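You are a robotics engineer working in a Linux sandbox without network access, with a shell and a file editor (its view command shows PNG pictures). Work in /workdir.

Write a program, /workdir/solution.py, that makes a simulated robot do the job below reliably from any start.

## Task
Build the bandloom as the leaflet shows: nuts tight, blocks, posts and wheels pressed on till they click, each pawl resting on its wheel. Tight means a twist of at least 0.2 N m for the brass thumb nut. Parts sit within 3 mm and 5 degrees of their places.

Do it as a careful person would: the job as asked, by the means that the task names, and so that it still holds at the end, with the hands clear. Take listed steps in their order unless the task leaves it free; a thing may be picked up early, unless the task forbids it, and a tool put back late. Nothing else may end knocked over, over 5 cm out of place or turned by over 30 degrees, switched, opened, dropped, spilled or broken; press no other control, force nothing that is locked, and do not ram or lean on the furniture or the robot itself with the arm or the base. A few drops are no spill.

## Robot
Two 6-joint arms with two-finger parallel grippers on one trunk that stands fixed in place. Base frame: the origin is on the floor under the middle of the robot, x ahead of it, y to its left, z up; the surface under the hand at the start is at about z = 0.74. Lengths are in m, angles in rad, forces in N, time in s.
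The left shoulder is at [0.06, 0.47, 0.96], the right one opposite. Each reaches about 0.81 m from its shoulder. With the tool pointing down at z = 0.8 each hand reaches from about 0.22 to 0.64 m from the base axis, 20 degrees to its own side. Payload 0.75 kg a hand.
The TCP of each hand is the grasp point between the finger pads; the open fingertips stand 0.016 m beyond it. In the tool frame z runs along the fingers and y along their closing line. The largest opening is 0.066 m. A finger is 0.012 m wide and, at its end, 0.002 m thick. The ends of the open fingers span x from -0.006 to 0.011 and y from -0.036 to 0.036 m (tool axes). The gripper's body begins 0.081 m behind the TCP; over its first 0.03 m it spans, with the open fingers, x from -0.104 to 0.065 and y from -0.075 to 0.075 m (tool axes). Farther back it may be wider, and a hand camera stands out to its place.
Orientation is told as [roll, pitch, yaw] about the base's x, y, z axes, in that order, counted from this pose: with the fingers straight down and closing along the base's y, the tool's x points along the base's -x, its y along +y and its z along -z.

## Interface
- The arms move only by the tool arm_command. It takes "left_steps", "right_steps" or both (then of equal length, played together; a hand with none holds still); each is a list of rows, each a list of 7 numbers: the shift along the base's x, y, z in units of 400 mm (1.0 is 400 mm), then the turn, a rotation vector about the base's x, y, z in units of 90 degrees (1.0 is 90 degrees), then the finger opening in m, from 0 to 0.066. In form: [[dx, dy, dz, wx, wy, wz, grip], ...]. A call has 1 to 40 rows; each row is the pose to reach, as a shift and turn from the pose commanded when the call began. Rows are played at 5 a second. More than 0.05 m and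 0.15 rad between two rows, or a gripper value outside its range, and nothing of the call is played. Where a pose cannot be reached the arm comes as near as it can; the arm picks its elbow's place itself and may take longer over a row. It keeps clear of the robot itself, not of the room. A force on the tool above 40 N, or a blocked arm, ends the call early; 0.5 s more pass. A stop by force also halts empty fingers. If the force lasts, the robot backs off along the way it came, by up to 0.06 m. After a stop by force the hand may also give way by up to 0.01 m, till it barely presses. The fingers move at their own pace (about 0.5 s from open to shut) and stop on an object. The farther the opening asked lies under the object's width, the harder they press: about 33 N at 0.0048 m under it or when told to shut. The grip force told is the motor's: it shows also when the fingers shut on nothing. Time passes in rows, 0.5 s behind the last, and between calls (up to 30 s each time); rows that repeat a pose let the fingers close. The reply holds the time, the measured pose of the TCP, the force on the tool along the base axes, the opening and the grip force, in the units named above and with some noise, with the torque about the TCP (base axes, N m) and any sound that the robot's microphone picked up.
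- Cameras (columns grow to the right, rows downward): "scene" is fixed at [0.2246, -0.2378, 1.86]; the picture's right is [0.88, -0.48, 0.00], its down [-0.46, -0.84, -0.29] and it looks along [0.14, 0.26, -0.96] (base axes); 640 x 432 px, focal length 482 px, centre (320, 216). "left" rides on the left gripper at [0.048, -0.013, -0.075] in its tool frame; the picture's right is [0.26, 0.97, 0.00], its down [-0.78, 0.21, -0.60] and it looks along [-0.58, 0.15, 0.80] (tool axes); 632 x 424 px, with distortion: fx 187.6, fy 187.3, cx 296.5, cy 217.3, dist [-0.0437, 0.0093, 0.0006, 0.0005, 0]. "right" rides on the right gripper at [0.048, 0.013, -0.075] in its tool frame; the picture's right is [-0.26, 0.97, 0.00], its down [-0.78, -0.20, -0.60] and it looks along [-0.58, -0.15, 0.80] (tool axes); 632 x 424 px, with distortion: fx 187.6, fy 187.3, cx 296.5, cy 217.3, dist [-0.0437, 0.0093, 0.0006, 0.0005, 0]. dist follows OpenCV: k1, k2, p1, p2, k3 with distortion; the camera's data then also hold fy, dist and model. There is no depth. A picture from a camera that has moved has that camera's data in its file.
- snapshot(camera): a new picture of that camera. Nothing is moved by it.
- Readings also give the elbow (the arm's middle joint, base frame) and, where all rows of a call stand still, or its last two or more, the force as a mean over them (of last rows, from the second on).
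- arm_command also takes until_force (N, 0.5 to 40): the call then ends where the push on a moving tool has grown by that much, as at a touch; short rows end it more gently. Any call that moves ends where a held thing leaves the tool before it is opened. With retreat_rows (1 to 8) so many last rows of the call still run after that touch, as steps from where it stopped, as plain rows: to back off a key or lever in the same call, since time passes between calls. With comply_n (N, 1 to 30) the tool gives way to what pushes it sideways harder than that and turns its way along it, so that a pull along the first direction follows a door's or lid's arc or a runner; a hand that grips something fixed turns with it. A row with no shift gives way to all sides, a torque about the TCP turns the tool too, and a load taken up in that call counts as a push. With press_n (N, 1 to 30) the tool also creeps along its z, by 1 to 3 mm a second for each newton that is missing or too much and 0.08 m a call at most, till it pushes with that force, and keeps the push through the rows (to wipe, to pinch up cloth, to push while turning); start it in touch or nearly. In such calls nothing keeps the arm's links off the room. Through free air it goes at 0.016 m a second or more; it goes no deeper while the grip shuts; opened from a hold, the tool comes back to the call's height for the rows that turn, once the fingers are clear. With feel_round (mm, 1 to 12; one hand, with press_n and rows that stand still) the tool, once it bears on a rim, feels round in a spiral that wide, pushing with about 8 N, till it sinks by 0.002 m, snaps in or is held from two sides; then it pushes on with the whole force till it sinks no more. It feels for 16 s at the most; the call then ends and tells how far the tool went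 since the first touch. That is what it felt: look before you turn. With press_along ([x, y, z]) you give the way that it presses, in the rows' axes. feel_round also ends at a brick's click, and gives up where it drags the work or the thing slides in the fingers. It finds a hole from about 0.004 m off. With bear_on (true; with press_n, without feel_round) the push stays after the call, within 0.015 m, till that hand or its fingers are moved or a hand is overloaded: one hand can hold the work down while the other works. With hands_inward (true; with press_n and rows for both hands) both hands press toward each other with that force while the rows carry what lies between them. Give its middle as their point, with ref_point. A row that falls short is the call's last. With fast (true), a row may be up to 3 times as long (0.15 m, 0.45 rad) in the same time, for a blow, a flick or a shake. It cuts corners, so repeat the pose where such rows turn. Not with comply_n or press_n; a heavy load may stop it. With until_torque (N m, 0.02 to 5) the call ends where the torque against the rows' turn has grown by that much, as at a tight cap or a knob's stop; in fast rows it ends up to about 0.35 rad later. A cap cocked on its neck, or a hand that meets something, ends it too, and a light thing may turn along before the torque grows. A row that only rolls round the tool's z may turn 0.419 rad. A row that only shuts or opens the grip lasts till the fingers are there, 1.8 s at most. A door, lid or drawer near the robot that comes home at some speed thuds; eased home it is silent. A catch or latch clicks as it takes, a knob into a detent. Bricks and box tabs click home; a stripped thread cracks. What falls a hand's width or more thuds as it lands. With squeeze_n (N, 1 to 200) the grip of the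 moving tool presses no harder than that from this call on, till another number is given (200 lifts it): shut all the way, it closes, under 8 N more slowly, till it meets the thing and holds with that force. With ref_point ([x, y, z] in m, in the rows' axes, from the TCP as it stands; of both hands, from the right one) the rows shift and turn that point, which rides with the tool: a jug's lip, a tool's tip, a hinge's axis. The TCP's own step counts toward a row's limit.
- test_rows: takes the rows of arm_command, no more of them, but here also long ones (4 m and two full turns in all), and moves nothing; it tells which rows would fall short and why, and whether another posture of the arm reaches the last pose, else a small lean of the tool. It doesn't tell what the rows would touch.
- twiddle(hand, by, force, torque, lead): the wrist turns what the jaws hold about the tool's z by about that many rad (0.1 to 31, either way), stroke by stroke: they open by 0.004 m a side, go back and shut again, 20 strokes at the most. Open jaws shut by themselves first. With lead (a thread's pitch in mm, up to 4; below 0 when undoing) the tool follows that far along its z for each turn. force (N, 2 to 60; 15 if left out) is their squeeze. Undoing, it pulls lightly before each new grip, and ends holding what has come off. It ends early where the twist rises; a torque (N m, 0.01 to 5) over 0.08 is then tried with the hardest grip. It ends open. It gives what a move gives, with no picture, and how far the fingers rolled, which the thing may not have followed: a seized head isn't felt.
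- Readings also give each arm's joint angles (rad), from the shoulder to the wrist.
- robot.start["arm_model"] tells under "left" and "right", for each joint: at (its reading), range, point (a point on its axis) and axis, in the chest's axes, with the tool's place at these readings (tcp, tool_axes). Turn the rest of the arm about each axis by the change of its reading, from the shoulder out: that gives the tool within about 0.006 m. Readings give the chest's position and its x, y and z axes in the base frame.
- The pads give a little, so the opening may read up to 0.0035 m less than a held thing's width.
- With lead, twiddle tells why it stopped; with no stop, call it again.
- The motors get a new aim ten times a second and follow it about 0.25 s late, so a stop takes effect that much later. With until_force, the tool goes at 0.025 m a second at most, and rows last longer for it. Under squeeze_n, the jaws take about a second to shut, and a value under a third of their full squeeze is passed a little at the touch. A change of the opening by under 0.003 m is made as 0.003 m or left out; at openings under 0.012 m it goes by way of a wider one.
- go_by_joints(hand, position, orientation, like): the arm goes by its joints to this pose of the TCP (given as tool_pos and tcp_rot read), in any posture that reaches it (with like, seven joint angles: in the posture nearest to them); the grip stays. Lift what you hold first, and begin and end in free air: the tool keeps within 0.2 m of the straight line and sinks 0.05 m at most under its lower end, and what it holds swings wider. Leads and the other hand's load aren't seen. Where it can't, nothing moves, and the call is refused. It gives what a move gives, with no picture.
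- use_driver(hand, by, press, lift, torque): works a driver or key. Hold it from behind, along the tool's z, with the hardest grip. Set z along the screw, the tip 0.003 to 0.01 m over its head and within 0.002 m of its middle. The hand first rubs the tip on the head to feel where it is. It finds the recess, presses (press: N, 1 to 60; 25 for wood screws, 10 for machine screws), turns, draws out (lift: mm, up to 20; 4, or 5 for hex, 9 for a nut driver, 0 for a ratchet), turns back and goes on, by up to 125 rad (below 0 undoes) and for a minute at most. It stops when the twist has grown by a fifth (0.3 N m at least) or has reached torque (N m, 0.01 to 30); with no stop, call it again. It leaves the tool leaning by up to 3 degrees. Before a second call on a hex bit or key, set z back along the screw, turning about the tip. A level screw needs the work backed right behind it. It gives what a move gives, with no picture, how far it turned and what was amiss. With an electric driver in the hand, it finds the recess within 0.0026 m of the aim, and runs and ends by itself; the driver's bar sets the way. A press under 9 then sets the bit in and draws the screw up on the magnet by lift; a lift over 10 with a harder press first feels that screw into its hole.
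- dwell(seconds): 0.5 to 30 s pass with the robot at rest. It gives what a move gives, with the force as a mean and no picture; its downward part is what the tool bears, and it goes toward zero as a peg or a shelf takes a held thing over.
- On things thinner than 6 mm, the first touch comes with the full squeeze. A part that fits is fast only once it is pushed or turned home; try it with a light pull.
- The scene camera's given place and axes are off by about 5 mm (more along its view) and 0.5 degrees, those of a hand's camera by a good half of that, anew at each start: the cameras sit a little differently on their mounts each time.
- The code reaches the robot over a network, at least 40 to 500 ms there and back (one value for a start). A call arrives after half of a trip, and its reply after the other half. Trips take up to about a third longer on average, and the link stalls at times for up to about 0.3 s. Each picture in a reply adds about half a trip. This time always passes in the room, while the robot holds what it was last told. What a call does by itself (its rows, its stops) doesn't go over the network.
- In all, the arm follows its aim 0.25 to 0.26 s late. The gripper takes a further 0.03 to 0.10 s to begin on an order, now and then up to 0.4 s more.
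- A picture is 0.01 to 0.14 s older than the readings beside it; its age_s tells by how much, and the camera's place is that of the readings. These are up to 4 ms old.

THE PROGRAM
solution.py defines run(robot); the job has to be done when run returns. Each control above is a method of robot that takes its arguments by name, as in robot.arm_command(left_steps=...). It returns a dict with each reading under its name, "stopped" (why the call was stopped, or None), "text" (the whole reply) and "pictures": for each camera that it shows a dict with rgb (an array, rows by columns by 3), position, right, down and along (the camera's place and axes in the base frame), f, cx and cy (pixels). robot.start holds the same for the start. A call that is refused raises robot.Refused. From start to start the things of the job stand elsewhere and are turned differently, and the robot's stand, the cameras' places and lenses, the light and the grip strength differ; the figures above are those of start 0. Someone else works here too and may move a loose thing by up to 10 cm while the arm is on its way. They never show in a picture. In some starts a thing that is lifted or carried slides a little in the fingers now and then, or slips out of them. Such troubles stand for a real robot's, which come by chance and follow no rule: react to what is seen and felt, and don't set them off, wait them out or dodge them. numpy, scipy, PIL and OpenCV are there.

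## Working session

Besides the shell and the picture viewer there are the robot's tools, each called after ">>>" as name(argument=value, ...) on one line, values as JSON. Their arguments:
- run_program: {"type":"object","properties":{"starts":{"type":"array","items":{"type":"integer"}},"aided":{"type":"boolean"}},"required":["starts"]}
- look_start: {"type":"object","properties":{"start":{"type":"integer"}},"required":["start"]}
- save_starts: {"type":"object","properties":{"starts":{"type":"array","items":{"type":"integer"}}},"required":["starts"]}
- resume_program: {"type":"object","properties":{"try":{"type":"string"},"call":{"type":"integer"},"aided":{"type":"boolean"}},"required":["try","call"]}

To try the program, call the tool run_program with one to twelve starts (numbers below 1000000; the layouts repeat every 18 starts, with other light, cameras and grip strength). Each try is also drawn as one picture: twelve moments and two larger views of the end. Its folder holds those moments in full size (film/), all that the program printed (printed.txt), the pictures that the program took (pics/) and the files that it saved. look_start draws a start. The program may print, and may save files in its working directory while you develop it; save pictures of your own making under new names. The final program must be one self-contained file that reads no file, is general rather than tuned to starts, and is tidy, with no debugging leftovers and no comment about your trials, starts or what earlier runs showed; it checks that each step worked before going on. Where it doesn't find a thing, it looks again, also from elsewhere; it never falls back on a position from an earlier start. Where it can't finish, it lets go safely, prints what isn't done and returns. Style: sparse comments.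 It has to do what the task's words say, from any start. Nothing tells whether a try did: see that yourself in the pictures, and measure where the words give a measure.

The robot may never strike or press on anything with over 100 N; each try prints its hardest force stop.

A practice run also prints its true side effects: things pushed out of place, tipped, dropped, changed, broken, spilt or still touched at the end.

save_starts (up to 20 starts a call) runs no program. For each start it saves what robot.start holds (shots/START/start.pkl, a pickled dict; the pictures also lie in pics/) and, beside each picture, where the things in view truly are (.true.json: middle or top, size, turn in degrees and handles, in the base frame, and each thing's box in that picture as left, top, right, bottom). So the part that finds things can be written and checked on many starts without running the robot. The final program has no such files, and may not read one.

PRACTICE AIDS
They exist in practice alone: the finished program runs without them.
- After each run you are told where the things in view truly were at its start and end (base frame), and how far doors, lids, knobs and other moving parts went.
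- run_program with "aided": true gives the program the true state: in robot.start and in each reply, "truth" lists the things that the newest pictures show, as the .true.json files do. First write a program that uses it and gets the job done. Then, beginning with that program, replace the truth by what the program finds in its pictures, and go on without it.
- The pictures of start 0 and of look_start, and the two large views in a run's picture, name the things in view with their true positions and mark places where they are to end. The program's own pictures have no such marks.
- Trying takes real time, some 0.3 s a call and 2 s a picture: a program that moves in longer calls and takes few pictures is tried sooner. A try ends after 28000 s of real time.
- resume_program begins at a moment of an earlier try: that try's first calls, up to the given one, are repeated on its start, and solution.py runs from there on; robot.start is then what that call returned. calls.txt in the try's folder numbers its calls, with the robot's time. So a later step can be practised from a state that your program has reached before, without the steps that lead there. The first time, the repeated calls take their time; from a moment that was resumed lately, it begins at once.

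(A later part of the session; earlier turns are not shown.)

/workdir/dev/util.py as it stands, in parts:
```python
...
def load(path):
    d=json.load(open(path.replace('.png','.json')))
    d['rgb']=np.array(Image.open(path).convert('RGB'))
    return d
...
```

View /workdir/pics/z.png

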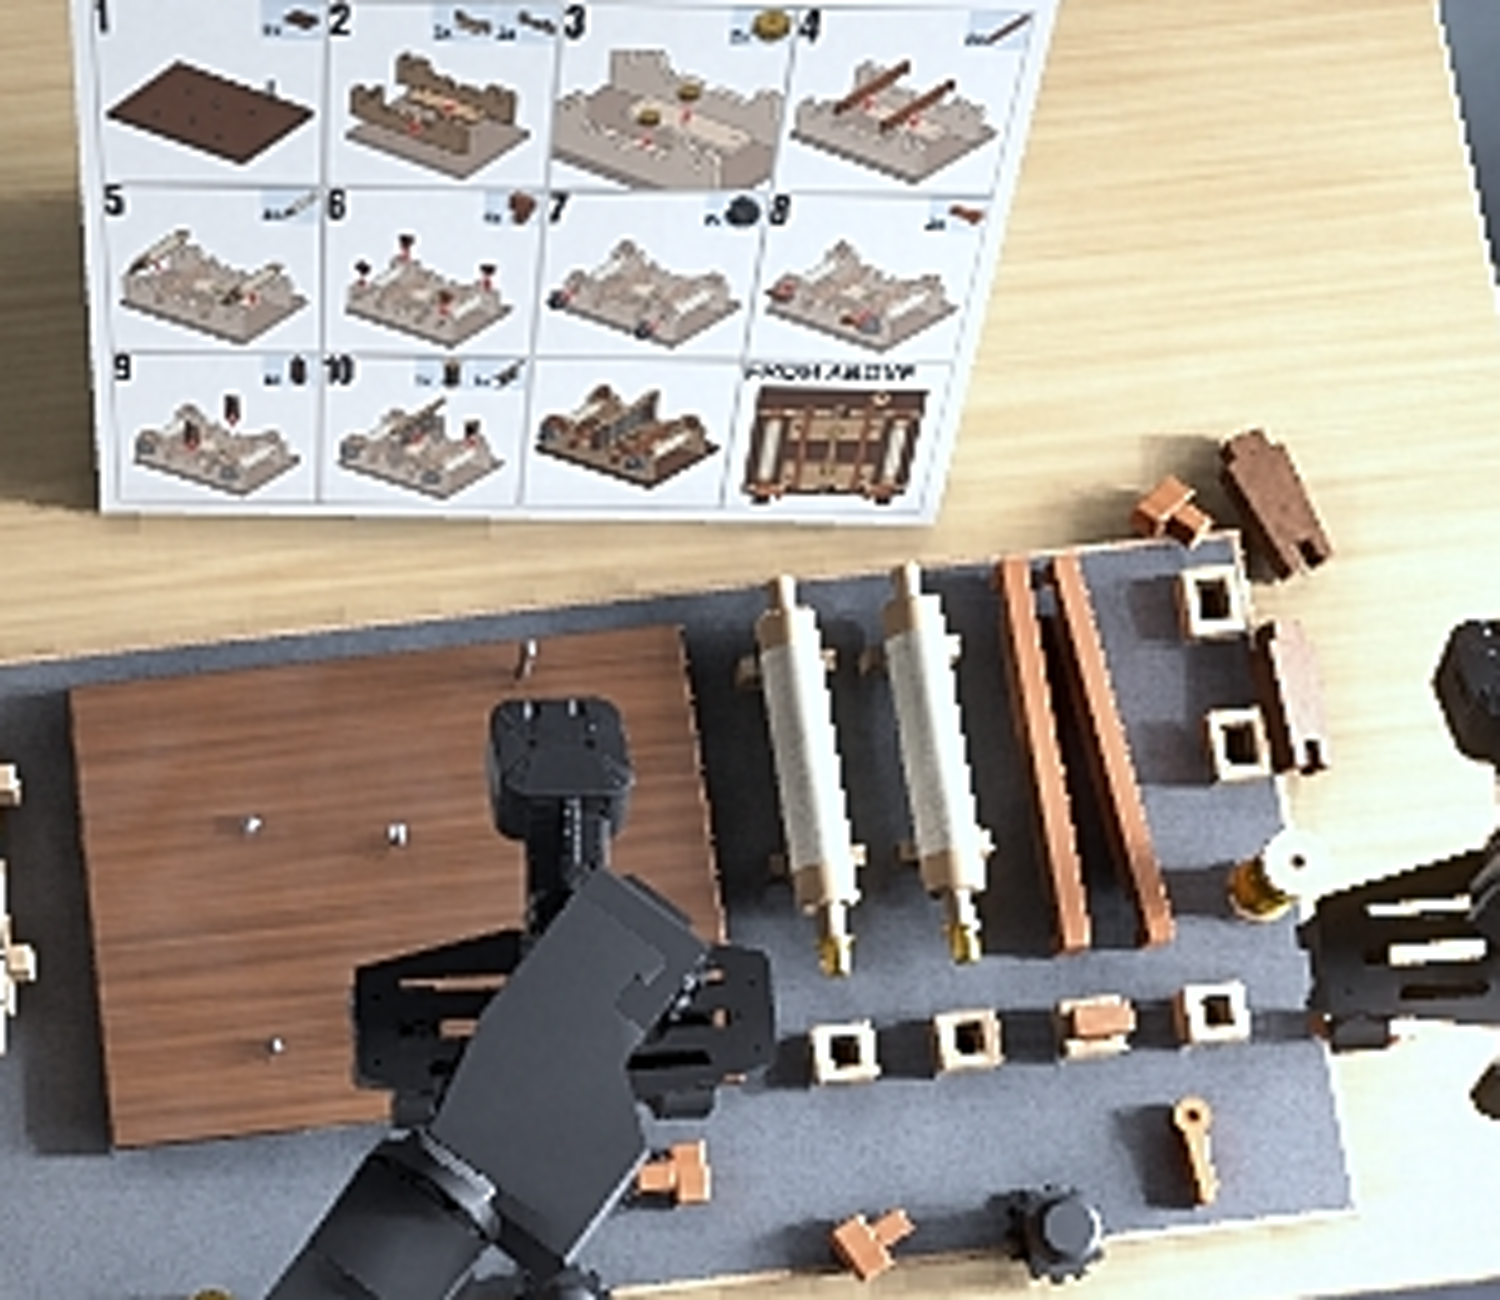

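```bash
cd /workdir; cat > dev/kin.py <<'E'
import numpy as np, pickle
from scipy.spatial.transform import Rotation as Rot
R0=np.diag([-1.,1,-1])
def rpy(r,p,y): return Rot.from_euler('xyz',[r,p,y]).as_matrix()@R0
class Kin:
    def __init__(s,m,chest=(0,0,0.96)):
        idx=[0,1,3,4,5,6]
        s.at=np.array(m['at'])[idx]; s.rng=np.array(m['range'])[idx]
        s.pt=np.array(m['point'])[idx]+chest; ax=np.array(m['axis'])[idx]; s.ax=ax/np.linalg.norm(ax,axis=1)[:,None]
        s.p=np.array(m['tcp'])+chest; u,_,v=np.linalg.svd(np.array(m['tool_axes']).T); s.R=u@v
    def fk(s,q,jac=False):
        R=np.eye(3);t=np.zeros(3);A=[];P=[]
        for i in range(6):
            A.append(R@s.ax[i]);P.append(R@s.pt[i]+t)
            Ri=Rot.from_rotvec(s.ax[i]*(q[i]-s.at[i])).as_matrix()
            t=R@(s.pt[i]-Ri@s.pt[i])+t;R=R@Ri
        p=R@s.p+t
        if jac:
            A=np.array(A);P=np.array(P)
            return p,R@s.R,np.r_[np.cross(A,p-P).T,A.T],P
        return p,R@s.R
    def ik(s,p,R,q=None):
        q=s.at.copy() if q is None else q.copy()
        for _ in range(100):
            a,b,J,_=s.fk(q,True)
            e=np.r_[p-a,Rot.from_matrix(R@b.T).as_rotvec()]
            if np.abs(e).max()<1e-5: break
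            W=np.array([1,1,1,.2,.2,.2]);Jw=J*W[:,None]
            dq=np.linalg.solve(Jw.T@Jw+1e-4*np.eye(6),Jw.T@(e*W))
            dq*=min(1,.4/np.abs(dq).max())
            q=np.clip(q+dq,s.rng[:,0],s.rng[:,1])
        return q,np.linalg.norm(e[:3]),np.linalg.norm(e[3:])
if __name__=='__main__':
    st=pickle.load(open('../shots/0/start.pkl','rb'))
    k=Kin(st['arm_model']['left'])
    np.set_printoptions(precision=3,suppress=True)
    p,R,J,P=k.fk(np.zeros(6),True);print(p,R,P,J[3:].T)
    for z in (0.76,0.80,0.85,0.9,0.95,1.0,1.05):
        out=[]
        for r in np.arange(0.1,0.8,0.01):
            q,a,b=k.ik(np.array([0.06+r,0.47,z]),rpy(0,0,0))
            if a<1e-3 and b<1e-2: out.append(r)
        print(z,min(out),max(out))
    for pitch in (-0.3,-0.6,-0.9,-1.2,-1.57):
      for z in (0.80,0.9):
        out=[]
        for r in np.arange(0.1,0.9,0.01):
            q,a,b=k.ik(np.array([0.06+r,0.47,z]),rpy(0,pitch,0))
            if a<1e-3 and b<1e-2: out.append(r)
        print(pitch,z,min(out),max(out))
E
cd dev; python3 kin.py; python3 -c "
import json
for s in range(18):
    seen={}
    for c in ['scene','left','right']:
        d=json.load(open('../shots/%d/pics/000_%s.true.json'%(s,c)))
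        for k,v in d.items():
            if isinstance(v,list):
                for t in v: seen[(t['name'],tuple(t['centre']))]=t
    print(s,'; '.join('%s %.2f %.2f y%d t%d'%(t['name'].split()[0][:5]+t['name'].split()[-1][:3],*t['centre'][:2],t['yaw'],t['tilt']) for k,t in sorted(seen.items()) if s>6 or 'base' in k[0]))
"
```

```text
[0.119 0.47  1.76 ] [[ 1.     0.001 -0.001]
 [-0.001  1.    -0.   ]
 [ 0.001  0.     1.   ]] [[0.06  0.47  0.912]
 [0.06  0.47  0.96 ]
 [0.12  0.47  1.26 ]
 [0.12  0.47  1.46 ]
 [0.119 0.47  1.56 ]
 [0.119 0.47  1.665]] [[ 0.  0. -1.]
 [ 0.  1.  0.]
 [ 0.  1.  0.]
 [ 0. -0. -1.]
 [ 0.  1.  0.]
 [ 0.  0. -1.]]
0.76 0.1 0.5899999999999997
0.8 0.1 0.5999999999999998
0.85 0.1 0.5899999999999997
0.9 0.1 0.5899999999999997
0.95 0.1 0.5699999999999997
1.0 0.1 0.5499999999999998
1.05 0.1 0.5299999999999998
-0.3 0.8 0.13 0.6599999999999997
-0.3 0.9 0.1 0.6499999999999997
-0.6 0.8 0.18999999999999995 0.7099999999999996
-0.6 0.9 0.1 0.7099999999999996
-0.9 0.8 0.3899999999999999 0.7399999999999997
-0.9 0.9 0.18999999999999995 0.7499999999999997
-1.2 0.8 0.5799999999999997 0.7499999999999997
-1.2 0.9 0.48999999999999977 0.7799999999999997
0 bandbas 0.53 0.09 y-90 t0
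1 bandbas 0.53 0.20 y-90 t0
2 bandbas 0.58 0.15 y-90 t0
3 bandbas 0.53 0.20 y-90 t0
4 bandbas 0.53 0.15 y-90 t0
5 bandbas 0.53 0.10 y-90 t0
6 bandbas 0.53 0.20 y-90 t0
7 bandbas 0.53 0.20 y-90 t0; beariblo 0.36 -0.07 y27 t90; blackwhe 0.35 0.17 y53 t0; blackwhe 0.36 0.03 y-143 t0; brassnut 0.34 0.27 y-89 t0; brassnut 0.35 0.35 y42 t0; earedsid 0.54 0.64 y16 t0; notchbra 0.56 -0.16 y0 t0; notchbra 0.56 -0.12 y0 t0; orangpaw 0.31 -0.23 y-72 t0; orangpaw 0.35 -0.16 y-180 t180; plainsid 0.49 0.47 y-180 t0; roundbea 0.55 -0.06 y-90 t90; roundbea 0.55 -0.00 y-90 t90; whitehed 0.55 0.40 y-90 t0; yellobob 0.40 -0.27 y-166 t90
8 bandbas 0.53 0.20 y-90 t0; beariblo 0.34 -0.20 y102 t90; blackwhe 0.30 -0.11 y97 t16; blackwhe 0.31 0.01 y40 t19; brassnut 0.30 0.20 y-46 t14; brassnut 0.33 0.26 y-147 t0; earedsid 0.43 0.67 y-48 t4; notchbra 0.56 -0.16 y0 t0; notchbra 0.56 -0.12 y0 t0; orangpaw 0.35 -0.16 y-180 t180; orangpaw 0.42 -0.23 y14 t0; plainsid 0.49 0.47 y-180 t0; roundbea 0.55 -0.06 y-90 t90; roundbea 0.55 -0.00 y-90 t90; whitehed 0.55 0.40 y-90 t0; yellobob 0.48 -0.22 y-90 t0
9 bandbas 0.50 0.10 y3 t0; beariblo 0.42 -0.05 y-90 t0; blackwhe 0.33 -0.15 y20 t0; blackwhe 0.35 -0.06 y-90 t0; brassnut 0.33 0.28 y153 t0; brassnut 0.44 0.29 y79 t0; earedsid 0.44 0.60 y-158 t6; notchbra 0.56 -0.21 y0 t0; notchbra 0.56 -0.17 y0 t0; orangpaw 0.35 -0.21 y-180 t180; orangpaw 0.37 -0.28 y125 t0; plainsid 0.49 0.42 y180 t0; roundbea 0.55 -0.11 y-90 t90; roundbea 0.55 -0.05 y-90 t90; whitehed 0.55 0.35 y-90 t0; yellobob 0.46 -0.31 y-117 t0
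10 bandbas 0.53 0.20 y-90 t0; beariblo 0.31 0.19 y0 t90; blackwhe 0.31 -0.07 y-23 t18; blackwhe 0.32 0.07 y-164 t0; brassnut 0.33 0.32 y-59 t0; brassnut 0.39 0.38 y0 t0; earedsid 0.49 0.59 y180 t0; notchbra 0.56 -0.12 y0 t0; notchbra 0.57 -0.16 y-171 t0; orangpaw 0.35 -0.16 y-180 t180; orangpaw 0.63 -0.26 y-4 t0; plainsid 0.49 0.47 y180 t0; roundbea 0.55 -0.06 y-90 t90; roundbea 0.55 -0.00 y-90 t90; whitehed 0.55 0.40 y-90 t0; yellobob 0.48 -0.22 y-90 t0
11 bandbas 0.53 0.10 y-90 t0; beariblo 0.36 -0.10 y-17 t90; blackwhe 0.32 -0.20 y-65 t0; blackwhe 0.34 0.10 y-134 t0; brassnut 0.32 0.27 y158 t0; brassnut 0.38 0.26 y-173 t0; earedsid 0.47 0.51 y163 t0; notchbra 0.56 -0.26 y0 t0; notchbra 0.56 -0.22 y0 t0; orangpaw 0.30 -0.10 y110 t0; orangpaw 0.35 -0.26 y-180 t180; plainsid 0.49 0.38 y-180 t0; roundbea 0.55 -0.16 y-90 t90; roundbea 0.55 -0.10 y-90 t90; whitehed 0.55 0.30 y-90 t0; yellobob 0.50 -0.36 y-66 t0
12 bandbas 0.53 0.19 y-90 t0; beariblo 0.33 0.04 y30 t90; blackwhe 0.31 -0.10 y-118 t21; blackwhe 0.34 -0.02 y-23 t0; brassnut 0.30 0.34 y-82 t90; brassnut 0.34 0.27 y-172 t0; earedsid 0.54 0.65 y-25 t5; notchbra 0.56 -0.18 y0 t0; notchbra 0.56 -0.13 y0 t0; orangpaw 0.35 -0.23 y-180 t0; orangpaw 0.35 -0.17 y-180 t180; plainsid 0.49 0.46 y-180 t0; roundbea 0.56 -0.08 y-90 t90; roundbea 0.56 -0.01 y-90 t90; whitehed 0.55 0.38 y-90 t0; yellobob 0.42 -0.04 y117 t0
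13 bandbas 0.53 0.20 y-90 t0; beariblo 0.32 0.14 y37 t90; blackwhe 0.35 -0.04 y157 t0; blackwhe 0.36 0.06 y-5 t0; brassnut 0.33 0.41 y-26 t0; brassnut 0.36 0.34 y-8 t0; earedsid 0.53 0.60 y177 t0; notchbra 0.56 -0.12 y0 t0; notchbra 0.64 -0.16 y4 t0; orangpaw 0.33 -0.20 y-160 t0; orangpaw 0.35 -0.16 y-180 t180; plainsid 0.49 0.47 y180 t0; roundbea 0.55 -0.06 y-90 t90; roundbea 0.55 -0.00 y-90 t90; whitehed 0.55 0.40 y-90 t0; yellobob 0.49 -0.26 y75 t0
14 bandbas 0.53 0.10 y-90 t0; beariblo 0.31 -0.10 y-90 t119; blackwhe 0.34 -0.18 y-29 t0; blackwhe 0.36 0.06 y-50 t0; brassnut 0.36 0.21 y-154 t0; brassnut 0.37 0.12 y169 t0; earedsid 0.48 0.50 y0 t0; notchbra 0.56 -0.26 y0 t0; notchbra 0.56 -0.22 y0 t0; orangpaw 0.30 -0.33 y84 t0; orangpaw 0.35 -0.26 y-180 t180; plainsid 0.49 0.38 y180 t0; roundbea 0.55 -0.16 y-90 t90; roundbea 0.55 -0.10 y-90 t90; whitehed 0.55 0.30 y-90 t0; yellobob 0.40 -0.36 y-114 t0
15 bandbas 0.53 0.20 y-90 t0; beariblo 0.42 -0.03 y-92 t90; blackwhe 0.34 0.18 y57 t0; blackwhe 0.36 0.02 y-18 t0; brassnut 0.32 0.27 y123 t0; brassnut 0.38 0.31 y27 t0; earedsid 0.54 0.59 y5 t0; notchbra 0.56 -0.16 y0 t0; notchbra 0.56 -0.12 y0 t0; orangpaw 0.34 -0.20 y-157 t0; orangpaw 0.35 -0.16 y180 t180; plainsid 0.49 0.47 y180 t0; roundbea 0.55 -0.06 y-90 t90; roundbea 0.55 -0.00 y-90 t90; whitehed 0.55 0.40 y-90 t0; yellobob 0.48 -0.22 y-90 t0
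16 bandbas 0.53 0.20 y-90 t0; beariblo 0.38 0.30 y-32 t90; blackwhe 0.32 0.11 y-118 t0; blackwhe 0.35 -0.04 y72 t0; brassnut 0.31 0.25 y34 t15; brassnut 0.38 0.22 y111 t0; earedsid 0.54 0.64 y167 t10; notchbra 0.56 -0.16 y0 t0; notchbra 0.56 -0.12 y0 t0; orangpaw 0.35 -0.13 y-10 t0; orangpaw 0.35 -0.16 y-180 t180; plainsid 0.49 0.47 y-180 t0; roundbea 0.55 -0.06 y-90 t90; roundbea 0.55 -0.00 y-90 t90; whitehed 0.55 0.40 y-90 t0; yellobob 0.33 -0.29 y169 t90
17 bandbas 0.49 0.23 y-173 t0; beariblo 0.39 0.04 y-132 t90; blackwhe 0.30 -0.09 y153 t18; blackwhe 0.35 -0.01 y-90 t0; brassnut 0.30 0.43 y138 t13; brassnut 0.40 0.41 y95 t0; earedsid 0.48 0.65 y17 t7; notchbra 0.56 -0.16 y0 t0; notchbra 0.56 -0.12 y0 t0; orangpaw 0.35 -0.21 y-180 t0; orangpaw 0.35 -0.16 y180 t180; plainsid 0.49 0.47 y-180 t0; roundbea 0.55 -0.06 y-90 t90; roundbea 0.55 -0.00 y-90 t90; whitehed 0.55 0.40 y-90 t0; yellobob 0.48 -0.22 y-90 t0Traceback (most recent call last):
  File "/workdir/dev/kin.py", line 50, in <module>
    print(pitch,z,min(out),max(out))
                  ~~~^^^^^
ValueError: min() iterable argument is empty
```

View /workdir/pics/scenes1.png

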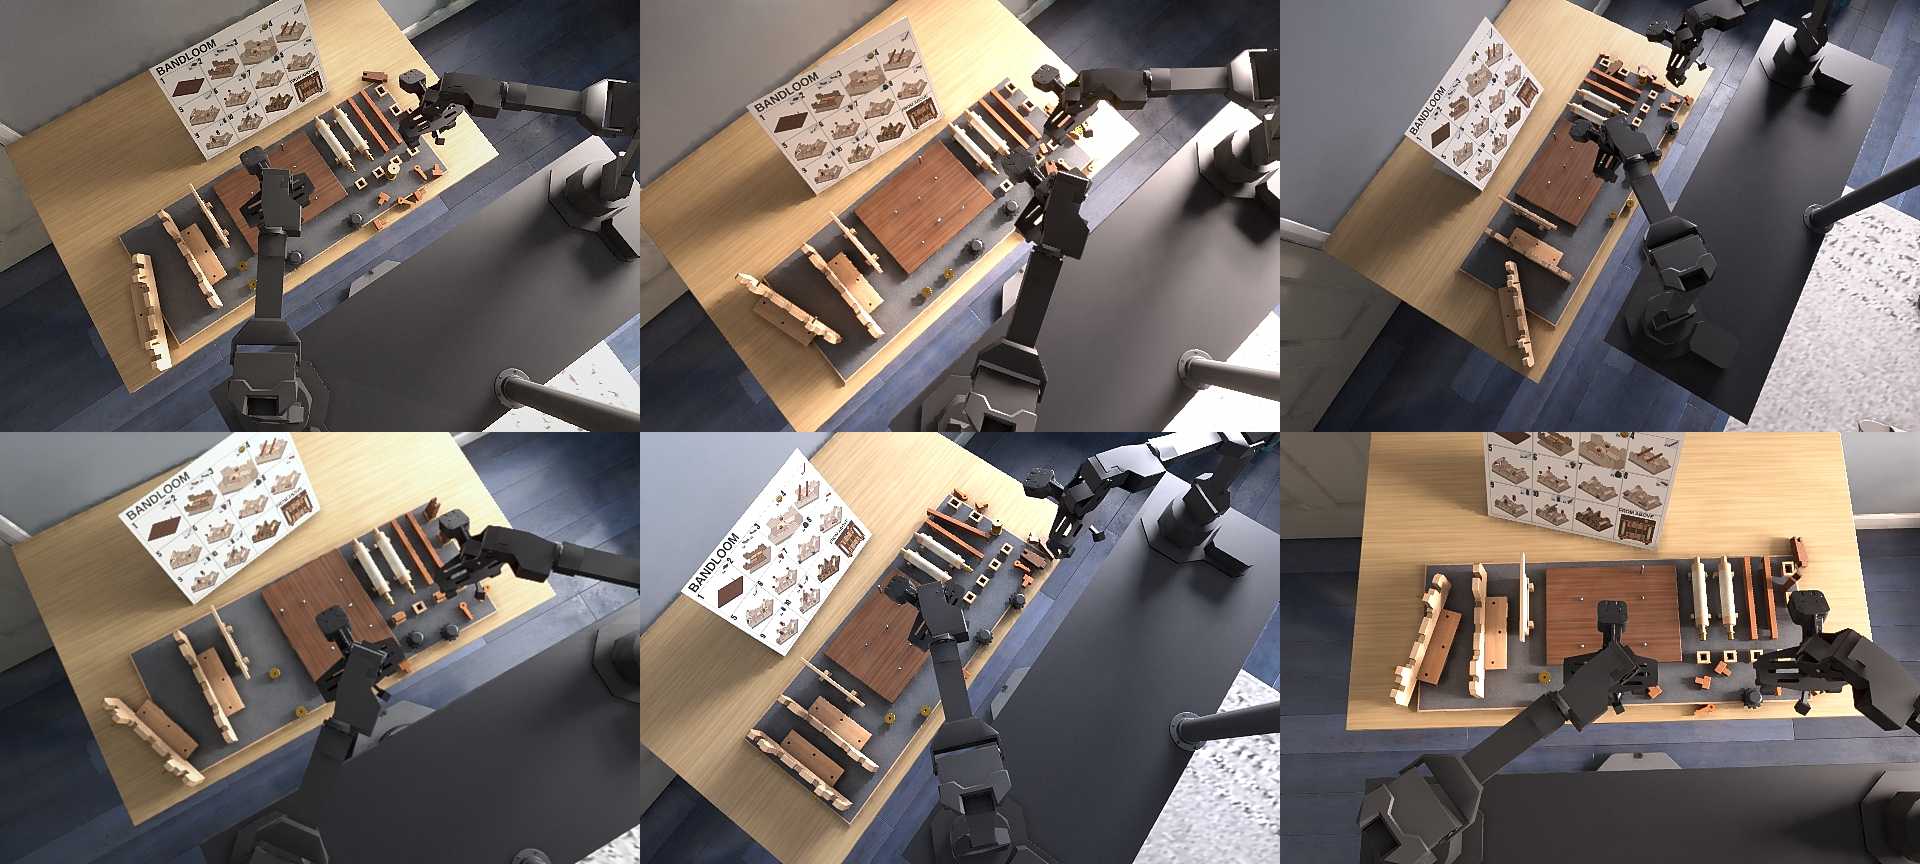

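View /workdir/pics/scenes2.png

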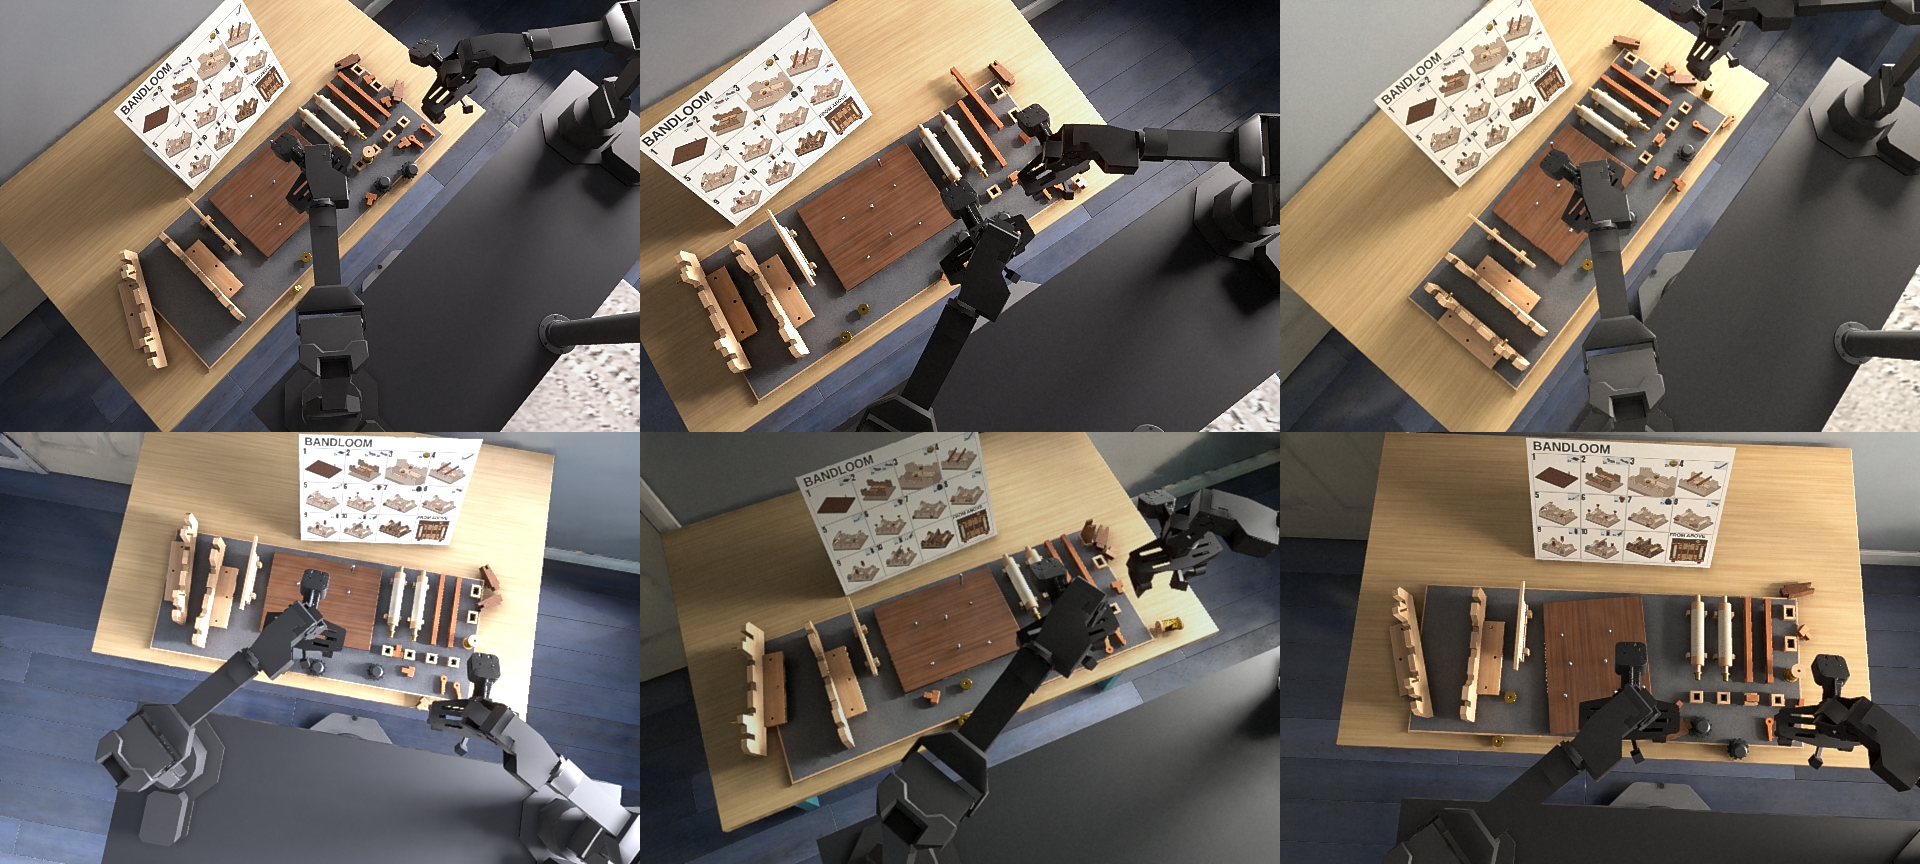

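```bash
cd /workdir; cat > dev/explore_lib.py <<'E'
import numpy as np, pickle, time
from scipy.spatial.transform import Rotation as Rot
R0=np.diag([-1.,1,-1])
np.set_printoptions(precision=4,suppress=True,linewidth=200)
def rpy(r,p,y): return Rot.from_euler('xyz',[r,p,y]).as_matrix()@R0
class Arm:
    def __init__(s,robot,side):
        s.r=robot;s.side=side;s.last=robot.start
        s.p=np.array(robot.start[side+'_tool_pos']);s.R=rpy(*robot.start[side+'_tcp_rot']);s.g=0.066
    def go(s,p,R,g=None,step=0.04,hold=0,**kw):
        g=s.g if g is None else g
        d=np.array(p)-s.p;w=Rot.from_matrix(R@s.R.T).as_rotvec()
        n=int(max(1,np.ceil(np.linalg.norm(d)/step),np.ceil(np.linalg.norm(w)/0.14)))
        rows=[list(d*k/n/0.4)+list(w*k/n/(np.pi/2))+[g] for k in range(1,n+1)]
        rows+=[rows[-1]]*hold
        t=time.time()
        o=s.r.arm_command(**{s.side+'_steps':rows},**kw)
        s.p=np.array(p,float);s.R=R;s.g=g;s.last=o
        e=np.array(o[s.side+'_tool_pos'])-s.p;er=Rot.from_matrix(rpy(*o[s.side+'_tcp_rot'])@R.T).as_rotvec()
        print(s.side,'go',s.p,'err mm',e*1000,'deg',np.degrees(er),'F',o[s.side+'_contact_force'],o['stopped'],'t',o['clock'],'pics',list(o.get('pictures',{})),'real %.1f'%(time.time()-t))
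        return o
E
cat dev/explore_lib.py > solution.py; cat >> solution.py <<'E'
def run(robot):
    L=Arm(robot,'left');Rr=Arm(robot,'right')
    print([a for a in dir(robot) if not a.startswith('_')])
    o=Rr.go([0.3,-0.4,1.0],rpy(0,0,0));print(o['text'])
    t=time.time();o=robot.snapshot(camera='right');print(o['text'],time.time()-t)
    L.go([0.55,0.25,1.0],rpy(0,-0.7,-0.3))
    for p,pit,yaw in [((0.72,0.2,0.98),-1.0,-0.3),((0.76,0.2,0.98),-1.15,-0.3),((0.72,0.2,0.9),-1.0,-0.3),((0.675,0.2,0.83),-0.9,-0.3),((0.675,0.1,0.83),-0.9,-0.5),((0.71,0.1,0.9),-1.1,-0.5),((0.73,0.1,0.97),-1.2,-0.5)]:
        o=L.go(p,rpy(0,pit,yaw),hold=1)
        robot.snapshot(camera='left')
    L.go([0.55,0.25,1.0],rpy(0,-0.7,-0.3))
    L.go([0.3,0.4,1.05],rpy(0,0,0))
    Rr.go([0.55,-0.2,1.0],rpy(0,-0.7,0.3))
    for p,pit,yaw in [((0.745,-0.1,0.98),-1.15,0.4),((0.71,-0.1,0.9),-1.0,0.4),((0.665,-0.1,0.83),-0.9,0.4),((0.665,-0.01,0.84),-1.0,0.6),((0.69,-0.02,0.9),-1.2,0.6),((0.7,-0.02,0.97),-1.3,0.6)]:
        o=Rr.go(p,rpy(0,pit,yaw),hold=1)
        robot.snapshot(camera='right')
    Rr.go([0.55,-0.2,1.0],rpy(0,-0.7,0.3))
    Rr.go([0.2,-0.5,1.05],rpy(0,0,0))
    robot.snapshot(camera='scene')
E
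```

```text
(no output)
```

>>> run_program(starts=[0])

```text
start 0: the program ran to its end; ended at 36 s after 35 calls; force stops 0; side effects: none; picture: runs/003_start0/film.png
truly, at the start (base frame, m): band loom base middle [0.53, 0.092, 0.779], turned -90.0 degrees; eared loom side middle [0.431, 0.501, 0.793], turned 174.0 degrees; plain loom side middle [0.495, 0.367, 0.786], turned 180.0 degrees; notched brace middle [0.559, -0.226, 0.76], turned 0.0 degrees; round warp beam middle [0.558, -0.109, 0.771], turned -90.0 degrees; notched brace middle [0.593, -0.264, 0.76], turned -4.0 degrees; round warp beam middle [0.558, -0.171, 0.771], turned -90.0 degrees; orange pawl middle [0.357, -0.269, 0.755], turned 180.0 degrees; orange pawl middle [0.394, -0.363, 0.752], turned -107.0 degrees; white rigid heddle middle [0.555, 0.289, 0.794], turned -90.0 degrees; yellow weft bobbin middle [0.444, -0.389, 0.755], turned 178.0 degrees; brass thumb nut middle [0.359, 0.233, 0.756], turned 171.0 degrees; brass thumb nut middle [0.311, 0.344, 0.749], turned 175.0 degrees; black ratchet wheel middle [0.313, 0.107, 0.762], turned 105.0 degrees; black ratchet wheel middle [0.334, -0.192, 0.763], turned -144.0 degrees; bearing block middle [0.38, -0.073, 0.756], turned 170.0 degrees
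truly, at the end (base frame, m): band loom base middle [0.53, 0.092, 0.779], turned -90.0 degrees; eared loom side middle [0.431, 0.501, 0.793], turned 174.0 degrees; plain loom side middle [0.495, 0.367, 0.786], turned 180.0 degrees; notched brace middle [0.559, -0.226, 0.76], turned 0.0 degrees; round warp beam middle [0.558, -0.109, 0.771], turned -90.0 degrees; notched brace middle [0.593, -0.264, 0.76], turned -4.0 degrees; round warp beam middle [0.558, -0.171, 0.771], turned -90.0 degrees; orange pawl middle [0.357, -0.269, 0.755], turned 180.0 degrees; orange pawl middle [0.394, -0.363, 0.752], turned -107.0 degrees; white rigid heddle middle [0.528, 0.289, 0.793], turned -91.0 degrees; yellow weft bobbin middle [0.444, -0.389, 0.755], turned 178.0 degrees; brass thumb nut middle [0.359, 0.233, 0.756], turned 171.0 degrees; brass thumb nut middle [0.311, 0.344, 0.749], turned 175.0 degrees; black ratchet wheel middle [0.313, 0.107, 0.762], turned 105.0 degrees; black ratchet wheel middle [0.334, -0.192, 0.763], turned -144.0 degrees; bearing block middle [0.38, -0.073, 0.756], turned 170.0 degrees
6518555
left go [0.55 0.25 1.  ] err mm [-3.7 -4.1  7.6] deg [-0.637   0.3159 -0.418 ] F [0.8, -0.2, 1.6] None t 4.2 pics [] real 0.5
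left go [0.72 0.2  0.98] err mm [-3.1 -3.3 -6.9] deg [-0.0075  1.4442 -1.3   ] F [-9.2, 3.6, -0.2] None t 6.0 pics [] real 0.4
left go [0.76 0.2  0.98] err mm [-4.9 -1.9 -9.8] deg [ 0.323   1.5805 -1.1086] F [-9.5, 4.5, -0.4] None t 7.4 pics [] real 0.3
left go [0.72 0.2  0.9 ] err mm [ -2.5   4.8 -20.6] deg [ 0.4154  1.8514 -0.7541] F [8.8, -4.9, -2.7] None t 8.9 pics [] real 0.3
left go [0.675 0.2   0.83 ] err mm [ -1.3   4.9 -13.9] deg [ 0.293   0.9289 -0.6302] F [5.0, -2.9, -3.4] None t 10.5 pics [] real 0.6
left go [0.675 0.1   0.83 ] err mm [-5.6  5.7 -8.9] deg [-0.1356  1.1824 -0.6178] F [-6.1, 3.7, 2.2] None t 12.2 pics [] real 0.9
left go [0.71 0.1  0.9 ] err mm [ -5.7  -1.  -15.5] deg [ 0.8145  1.9722 -1.0854] F [-6.0, 4.2, 0.5] None t 13.6 pics [] real 0.3
left go [0.73 0.1  0.97] err mm [ -4.3  -1.8 -25.9] deg [ 0.7698  2.5164 -1.0984] F [-5.0, 1.2, -1.8] None t 14.9 pics [] real 0.3
left go [0.55 0.25 1.  ] err mm [-0.2 -3.8 -8.3] deg [-0.0861  0.7486 -1.0587] F [4.8, -3.3, -0.5] None t 16.9 pics [] real 0.4
left go [0.3  0.4  1.05] err mm [ 1.6 -5.4  6.3] deg [-0.917  -0.5152 -0.0614] F [2.9, -1.8, 2.1] None t 19.1 pics [] real 0.5
right go [ 0.55 -0.2   1.  ] err mm [-4.3 -2.5 -1.9] deg [-0.154   1.0921  0.2606] F [-3.4, -2.6, -1.4] None t 21.5 pics [] real 0.6
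right go [ 0.745 -0.1    0.98 ] err mm [-3.2  1.8 -6.3] deg [-0.008   0.8684  1.0163] F [-7.1, -4.4, 0.5] None t 23.6 pics [] real 0.5
right go [ 0.71 -0.1   0.9 ] err mm [ -1.9  -4.9 -26.5] deg [-0.8599  2.0003  0.6875] F [9.5, 5.3, -2.6] None t 25.2 pics [] real 0.3
right go [ 0.665 -0.1    0.83 ] err mm [ -6.3  -5.6 -21.7] deg [-0.7441  1.7382  0.5156] F [5.0, 4.1, -3.6] None t 26.8 pics [] real 0.4
right go [ 0.665 -0.01   0.84 ] err mm [-3.  -1.5 -9.2] deg [-0.0004  1.1758  0.434 ] F [-8.9, -6.2, 2.4] None t 28.3 pics [] real 0.4
right go [ 0.69 -0.02  0.9 ] err mm [ -4.4  -3.2 -29. ] deg [-1.1188  2.2195  0.7369] F [9.4, 7.7, -3.3] None t 29.7 pics [] real 0.3
right go [ 0.7  -0.02  0.97] err mm [ -4.4   1.  -32.3] deg [-1.4688  2.606   1.2204] F [-0.5, 0.4, -2.6] None t 31.1 pics [] real 0.3
right go [ 0.55 -0.2   1.  ] err mm [-1.9  1.3 -8.5] deg [-0.0315  0.8313  0.8706] F [5.3, 4.3, -0.2] None t 33.0 pics [] real 0.4
right go [ 0.2  -0.5   1.05] err mm [4.9 1.4 8.1] deg [ 1.0891 -0.5146  0.1195] F [2.0, -0.3, 1.7] None t 36.0 pics [] real 0.7
```

```bash
cd /workdir; ls runs/003_start0 runs/003_start0/pics runs/003_start0/film; head -50 runs/003_start0/printed.txt; head -5 runs/003_start0/calls.txt; cat > dev/mont.py <<'E'
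import sys,cv2,numpy as np
def mont(files,out,cols=3,rot=True,k=1.0,crop=None):
    ims=[]
    for f in files:
        a=cv2.imread(f) if isinstance(f,str) else f
        if crop: a=a[crop[1]:crop[3],crop[0]:crop[2]]
        if rot and isinstance(f,str) and 'scene' not in f: a=np.ascontiguousarray(a[::-1,::-1])
        a=cv2.resize(a,None,fx=k,fy=k,interpolation=cv2.INTER_CUBIC if k>1 else cv2.INTER_AREA)
        if isinstance(f,str): cv2.putText(a,f.split('/')[-1][:-4],(3,14),0,0.5,(0,255,255),1)
        ims.append(a)
    h=max(a.shape[0] for a in ims);w=max(a.shape[1] for a in ims)
    W=np.zeros((h*((len(ims)+cols-1)//cols),w*cols,3),np.uint8)
    for i,a in enumerate(ims): W[(i//cols)*h:(i//cols)*h+a.shape[0],(i%cols)*w:(i%cols)*w+a.shape[1]]=a
    cv2.imwrite(out,W)
if __name__=='__main__': mont(sys.argv[3:],sys.argv[1],int(sys.argv[2]))
E
python3 dev/mont.py pics/m.png 3 $(ls runs/003_start0/pics/*.png | tail -14 | head -12)
```

```text
runs/003_start0:
calls.txt
film
film.png
pics
printed.txt
solution.py

runs/003_start0/film:
00_0s.png
01_6s.png
02_6s.png
03_12s.png
04_19s.png
05_19s.png
06_25s.png
07_25s.png
08_31s.png
09_36s.png
10_36s.png
11_36s.png

runs/003_start0/pics:
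000_left.json
000_left.png
000_right.json
000_right.png
000_scene.json
000_scene.png
002_right.json
002_right.png
006_left.json
006_left.png
008_left.json
008_left.png
010_left.json
010_left.png
012_left.json
012_left.png
015_left.json
015_left.png
017_left.json
017_left.png
019_left.json
019_left.png
025_right.json
025_right.png
028_right.json
028_right.png
030_right.json
030_right.png
032_right.json
032_right.png
034_right.json
034_right.png
037_right.json
037_right.png
040_scene.json
040_scene.png
['Refused', 'start']
right go [ 0.3 -0.4  1. ] err mm [2.6 3.5 3.5] deg [ 0.5158  0.1141 -0.1151] F [3.1, 1.7, 0.6] None t 2.0 pics [] real 0.5
clock: 2.0
left_tool_pos: [0.3266, 0.1357, 1.0455]
left_tcp_rot: [0.021, 0.018, -0.002]
left_contact_force: [-1.7, 2.7, -0.8]
left_ft_torque: [-0.03, -0.06, -0.02]
left_finger_gap: 0.0661
left_grasp_force: 0.1
left_joint angles: [0.897, 0.255, 0.0, 1.283, 0.002, 1.632, 0.894]
left_elbow: [0.1428, 0.366, 1.2348]
right_tool_pos: [0.3026, -0.3965, 1.0035]
right_tcp_rot: [0.009, 0.002, -0.002]
right_contact_force: [3.1, 1.7, 0.6]
right_ft_torque: [0.0, 0.02, -0.02]
right_finger_gap: 0.0661
right_grasp_force: 0.0
right_joint angles: [0.286, -0.33, 0.0, 2.101, 0.01, 1.368, 0.286]
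right_elbow: [0.0211, -0.482, 1.2629]
right joints allow a turn about the tool's z of: [2.793, -3.316]
chest position: [-0.0002, -0.0, 0.9601]
chest axes: [[1.0, 0.0, 0.0], [0.0, 1.0, 0.0], [0.0, 0.0, 1.0]]
taken 0.5440473556518555
left go [0.55 0.25 1.  ] err mm [-3.7 -4.1  7.6] deg [-0.637   0.3159 -0.418 ] F [0.8, -0.2, 1.6] None t 4.2 pics [] real 0.5
left go [0.72 0.2  0.98] err mm [-3.1 -3.3 -6.9] deg [-0.0075  1.4442 -1.3   ] F [-9.2, 3.6, -0.2] None t 6.0 pics [] real 0.4
left go [0.76 0.2  0.98] err mm [-4.9 -1.9 -9.8] deg [ 0.323   1.5805 -1.1086] F [-9.5, 4.5, -0.4] None t 7.4 pics [] real 0.3
left go [0.72 0.2  0.9 ] err mm [ -2.5   4.8 -20.6] deg [ 0.4154  1.8514 -0.7541] F [8.8, -4.9, -2.7] None t 8.9 pics [] real 0.3
left go [0.675 0.2   0.83 ] err mm [ -1.3   4.9 -13.9] deg [ 0.293   0.9289 -0.6302] F [5.0, -2.9, -3.4] None t 10.5 pics [] real 0.6
left go [0.675 0.1   0.83 ] err mm [-5.6  5.7 -8.9] deg [-0.1356  1.1824 -0.6178] F [-6.1, 3.7, 2.2] None t 12.2 pics [] real 0.9
left go [0.71 0.1  0.9 ] err mm [ -5.7  -1.  -15.5] deg [ 0.8145  1.9722 -1.0854] F [-6.0, 4.2, 0.5] None t 13.6 pics [] real 0.3
left go [0.73 0.1  0.97] err mm [ -4.3  -1.8 -25.9] deg [ 0.7698  2.5164 -1.0984] F [-5.0, 1.2, -1.8] None t 14.9 pics [] real 0.3
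left go [0.55 0.25 1.  ] err mm [-0.2 -3.8 -8.3] deg [-0.0861  0.7486 -1.0587] F [4.8, -3.3, -0.5] None t 16.9 pics [] real 0.4
left go [0.3  0.4  1.05] err mm [ 1.6 -5.4  6.3] deg [-0.917  -0.5152 -0.0614] F [2.9, -1.8, 2.1] None t 19.1 pics [] real 0.5
right go [ 0.55 -0.2   1.  ] err mm [-4.3 -2.5 -1.9] deg [-0.154   1.0921  0.2606] F [-3.4, -2.6, -1.4] None t 21.5 pics [] real 0.6
right go [ 0.745 -0.1    0.98 ] err mm [-3.2  1.8 -6.3] deg [-0.008   0.8684  1.0163] F [-7.1, -4.4, 0.5] None t 23.6 pics [] real 0.5
right go [ 0.71 -0.1   0.9 ] err mm [ -1.9  -4.9 -26.5] deg [-0.8599  2.0003  0.6875] F [9.5, 5.3, -2.6] None t 25.2 pics [] real 0.3
right go [ 0.665 -0.1    0.83 ] err mm [ -6.3  -5.6 -21.7] deg [-0.7441  1.7382  0.5156] F [5.0, 4.1, -3.6] None t 26.8 pics [] real 0.4
right go [ 0.665 -0.01   0.84 ] err mm [-3.  -1.5 -9.2] deg [-0.0004  1.1758  0.434 ] F [-8.9, -6.2, 2.4] None t 28.3 pics [] real 0.4
right go [ 0.69 -0.02  0.9 ] err mm [ -4.4  -3.2 -29. ] deg [-1.1188  2.2195  0.7369] F [9.4, 7.7, -3.3] None t 29.7 pics [] real 0.3
right go [ 0.7  -0.02  0.97] err mm [ -4.4   1.  -32.3] deg [-1.4688  2.606   1.2204] F [-0.5, 0.4, -2.6] None t 31.1 pics [] real 0.3
right go [ 0.55 -0.2   1.  ] err mm [-1.9  1.3 -8.5] deg [-0.0315  0.8313  0.8706] F [5.3, 4.3, -0.2] None t 33.0 pics [] real 0.4
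right go [ 0.2  -0.5   1.05] err mm [4.9 1.4 8.1] deg [ 1.0891 -0.5146  0.1195] F [2.0, -0.3, 1.7] None t 36.0 pics [] real 0.7
1 2.0 s arm_command
2 2.1 s snapshot
3 4.2 s arm_command
4 6.0 s arm_command
5 6.1 s snapshot
```

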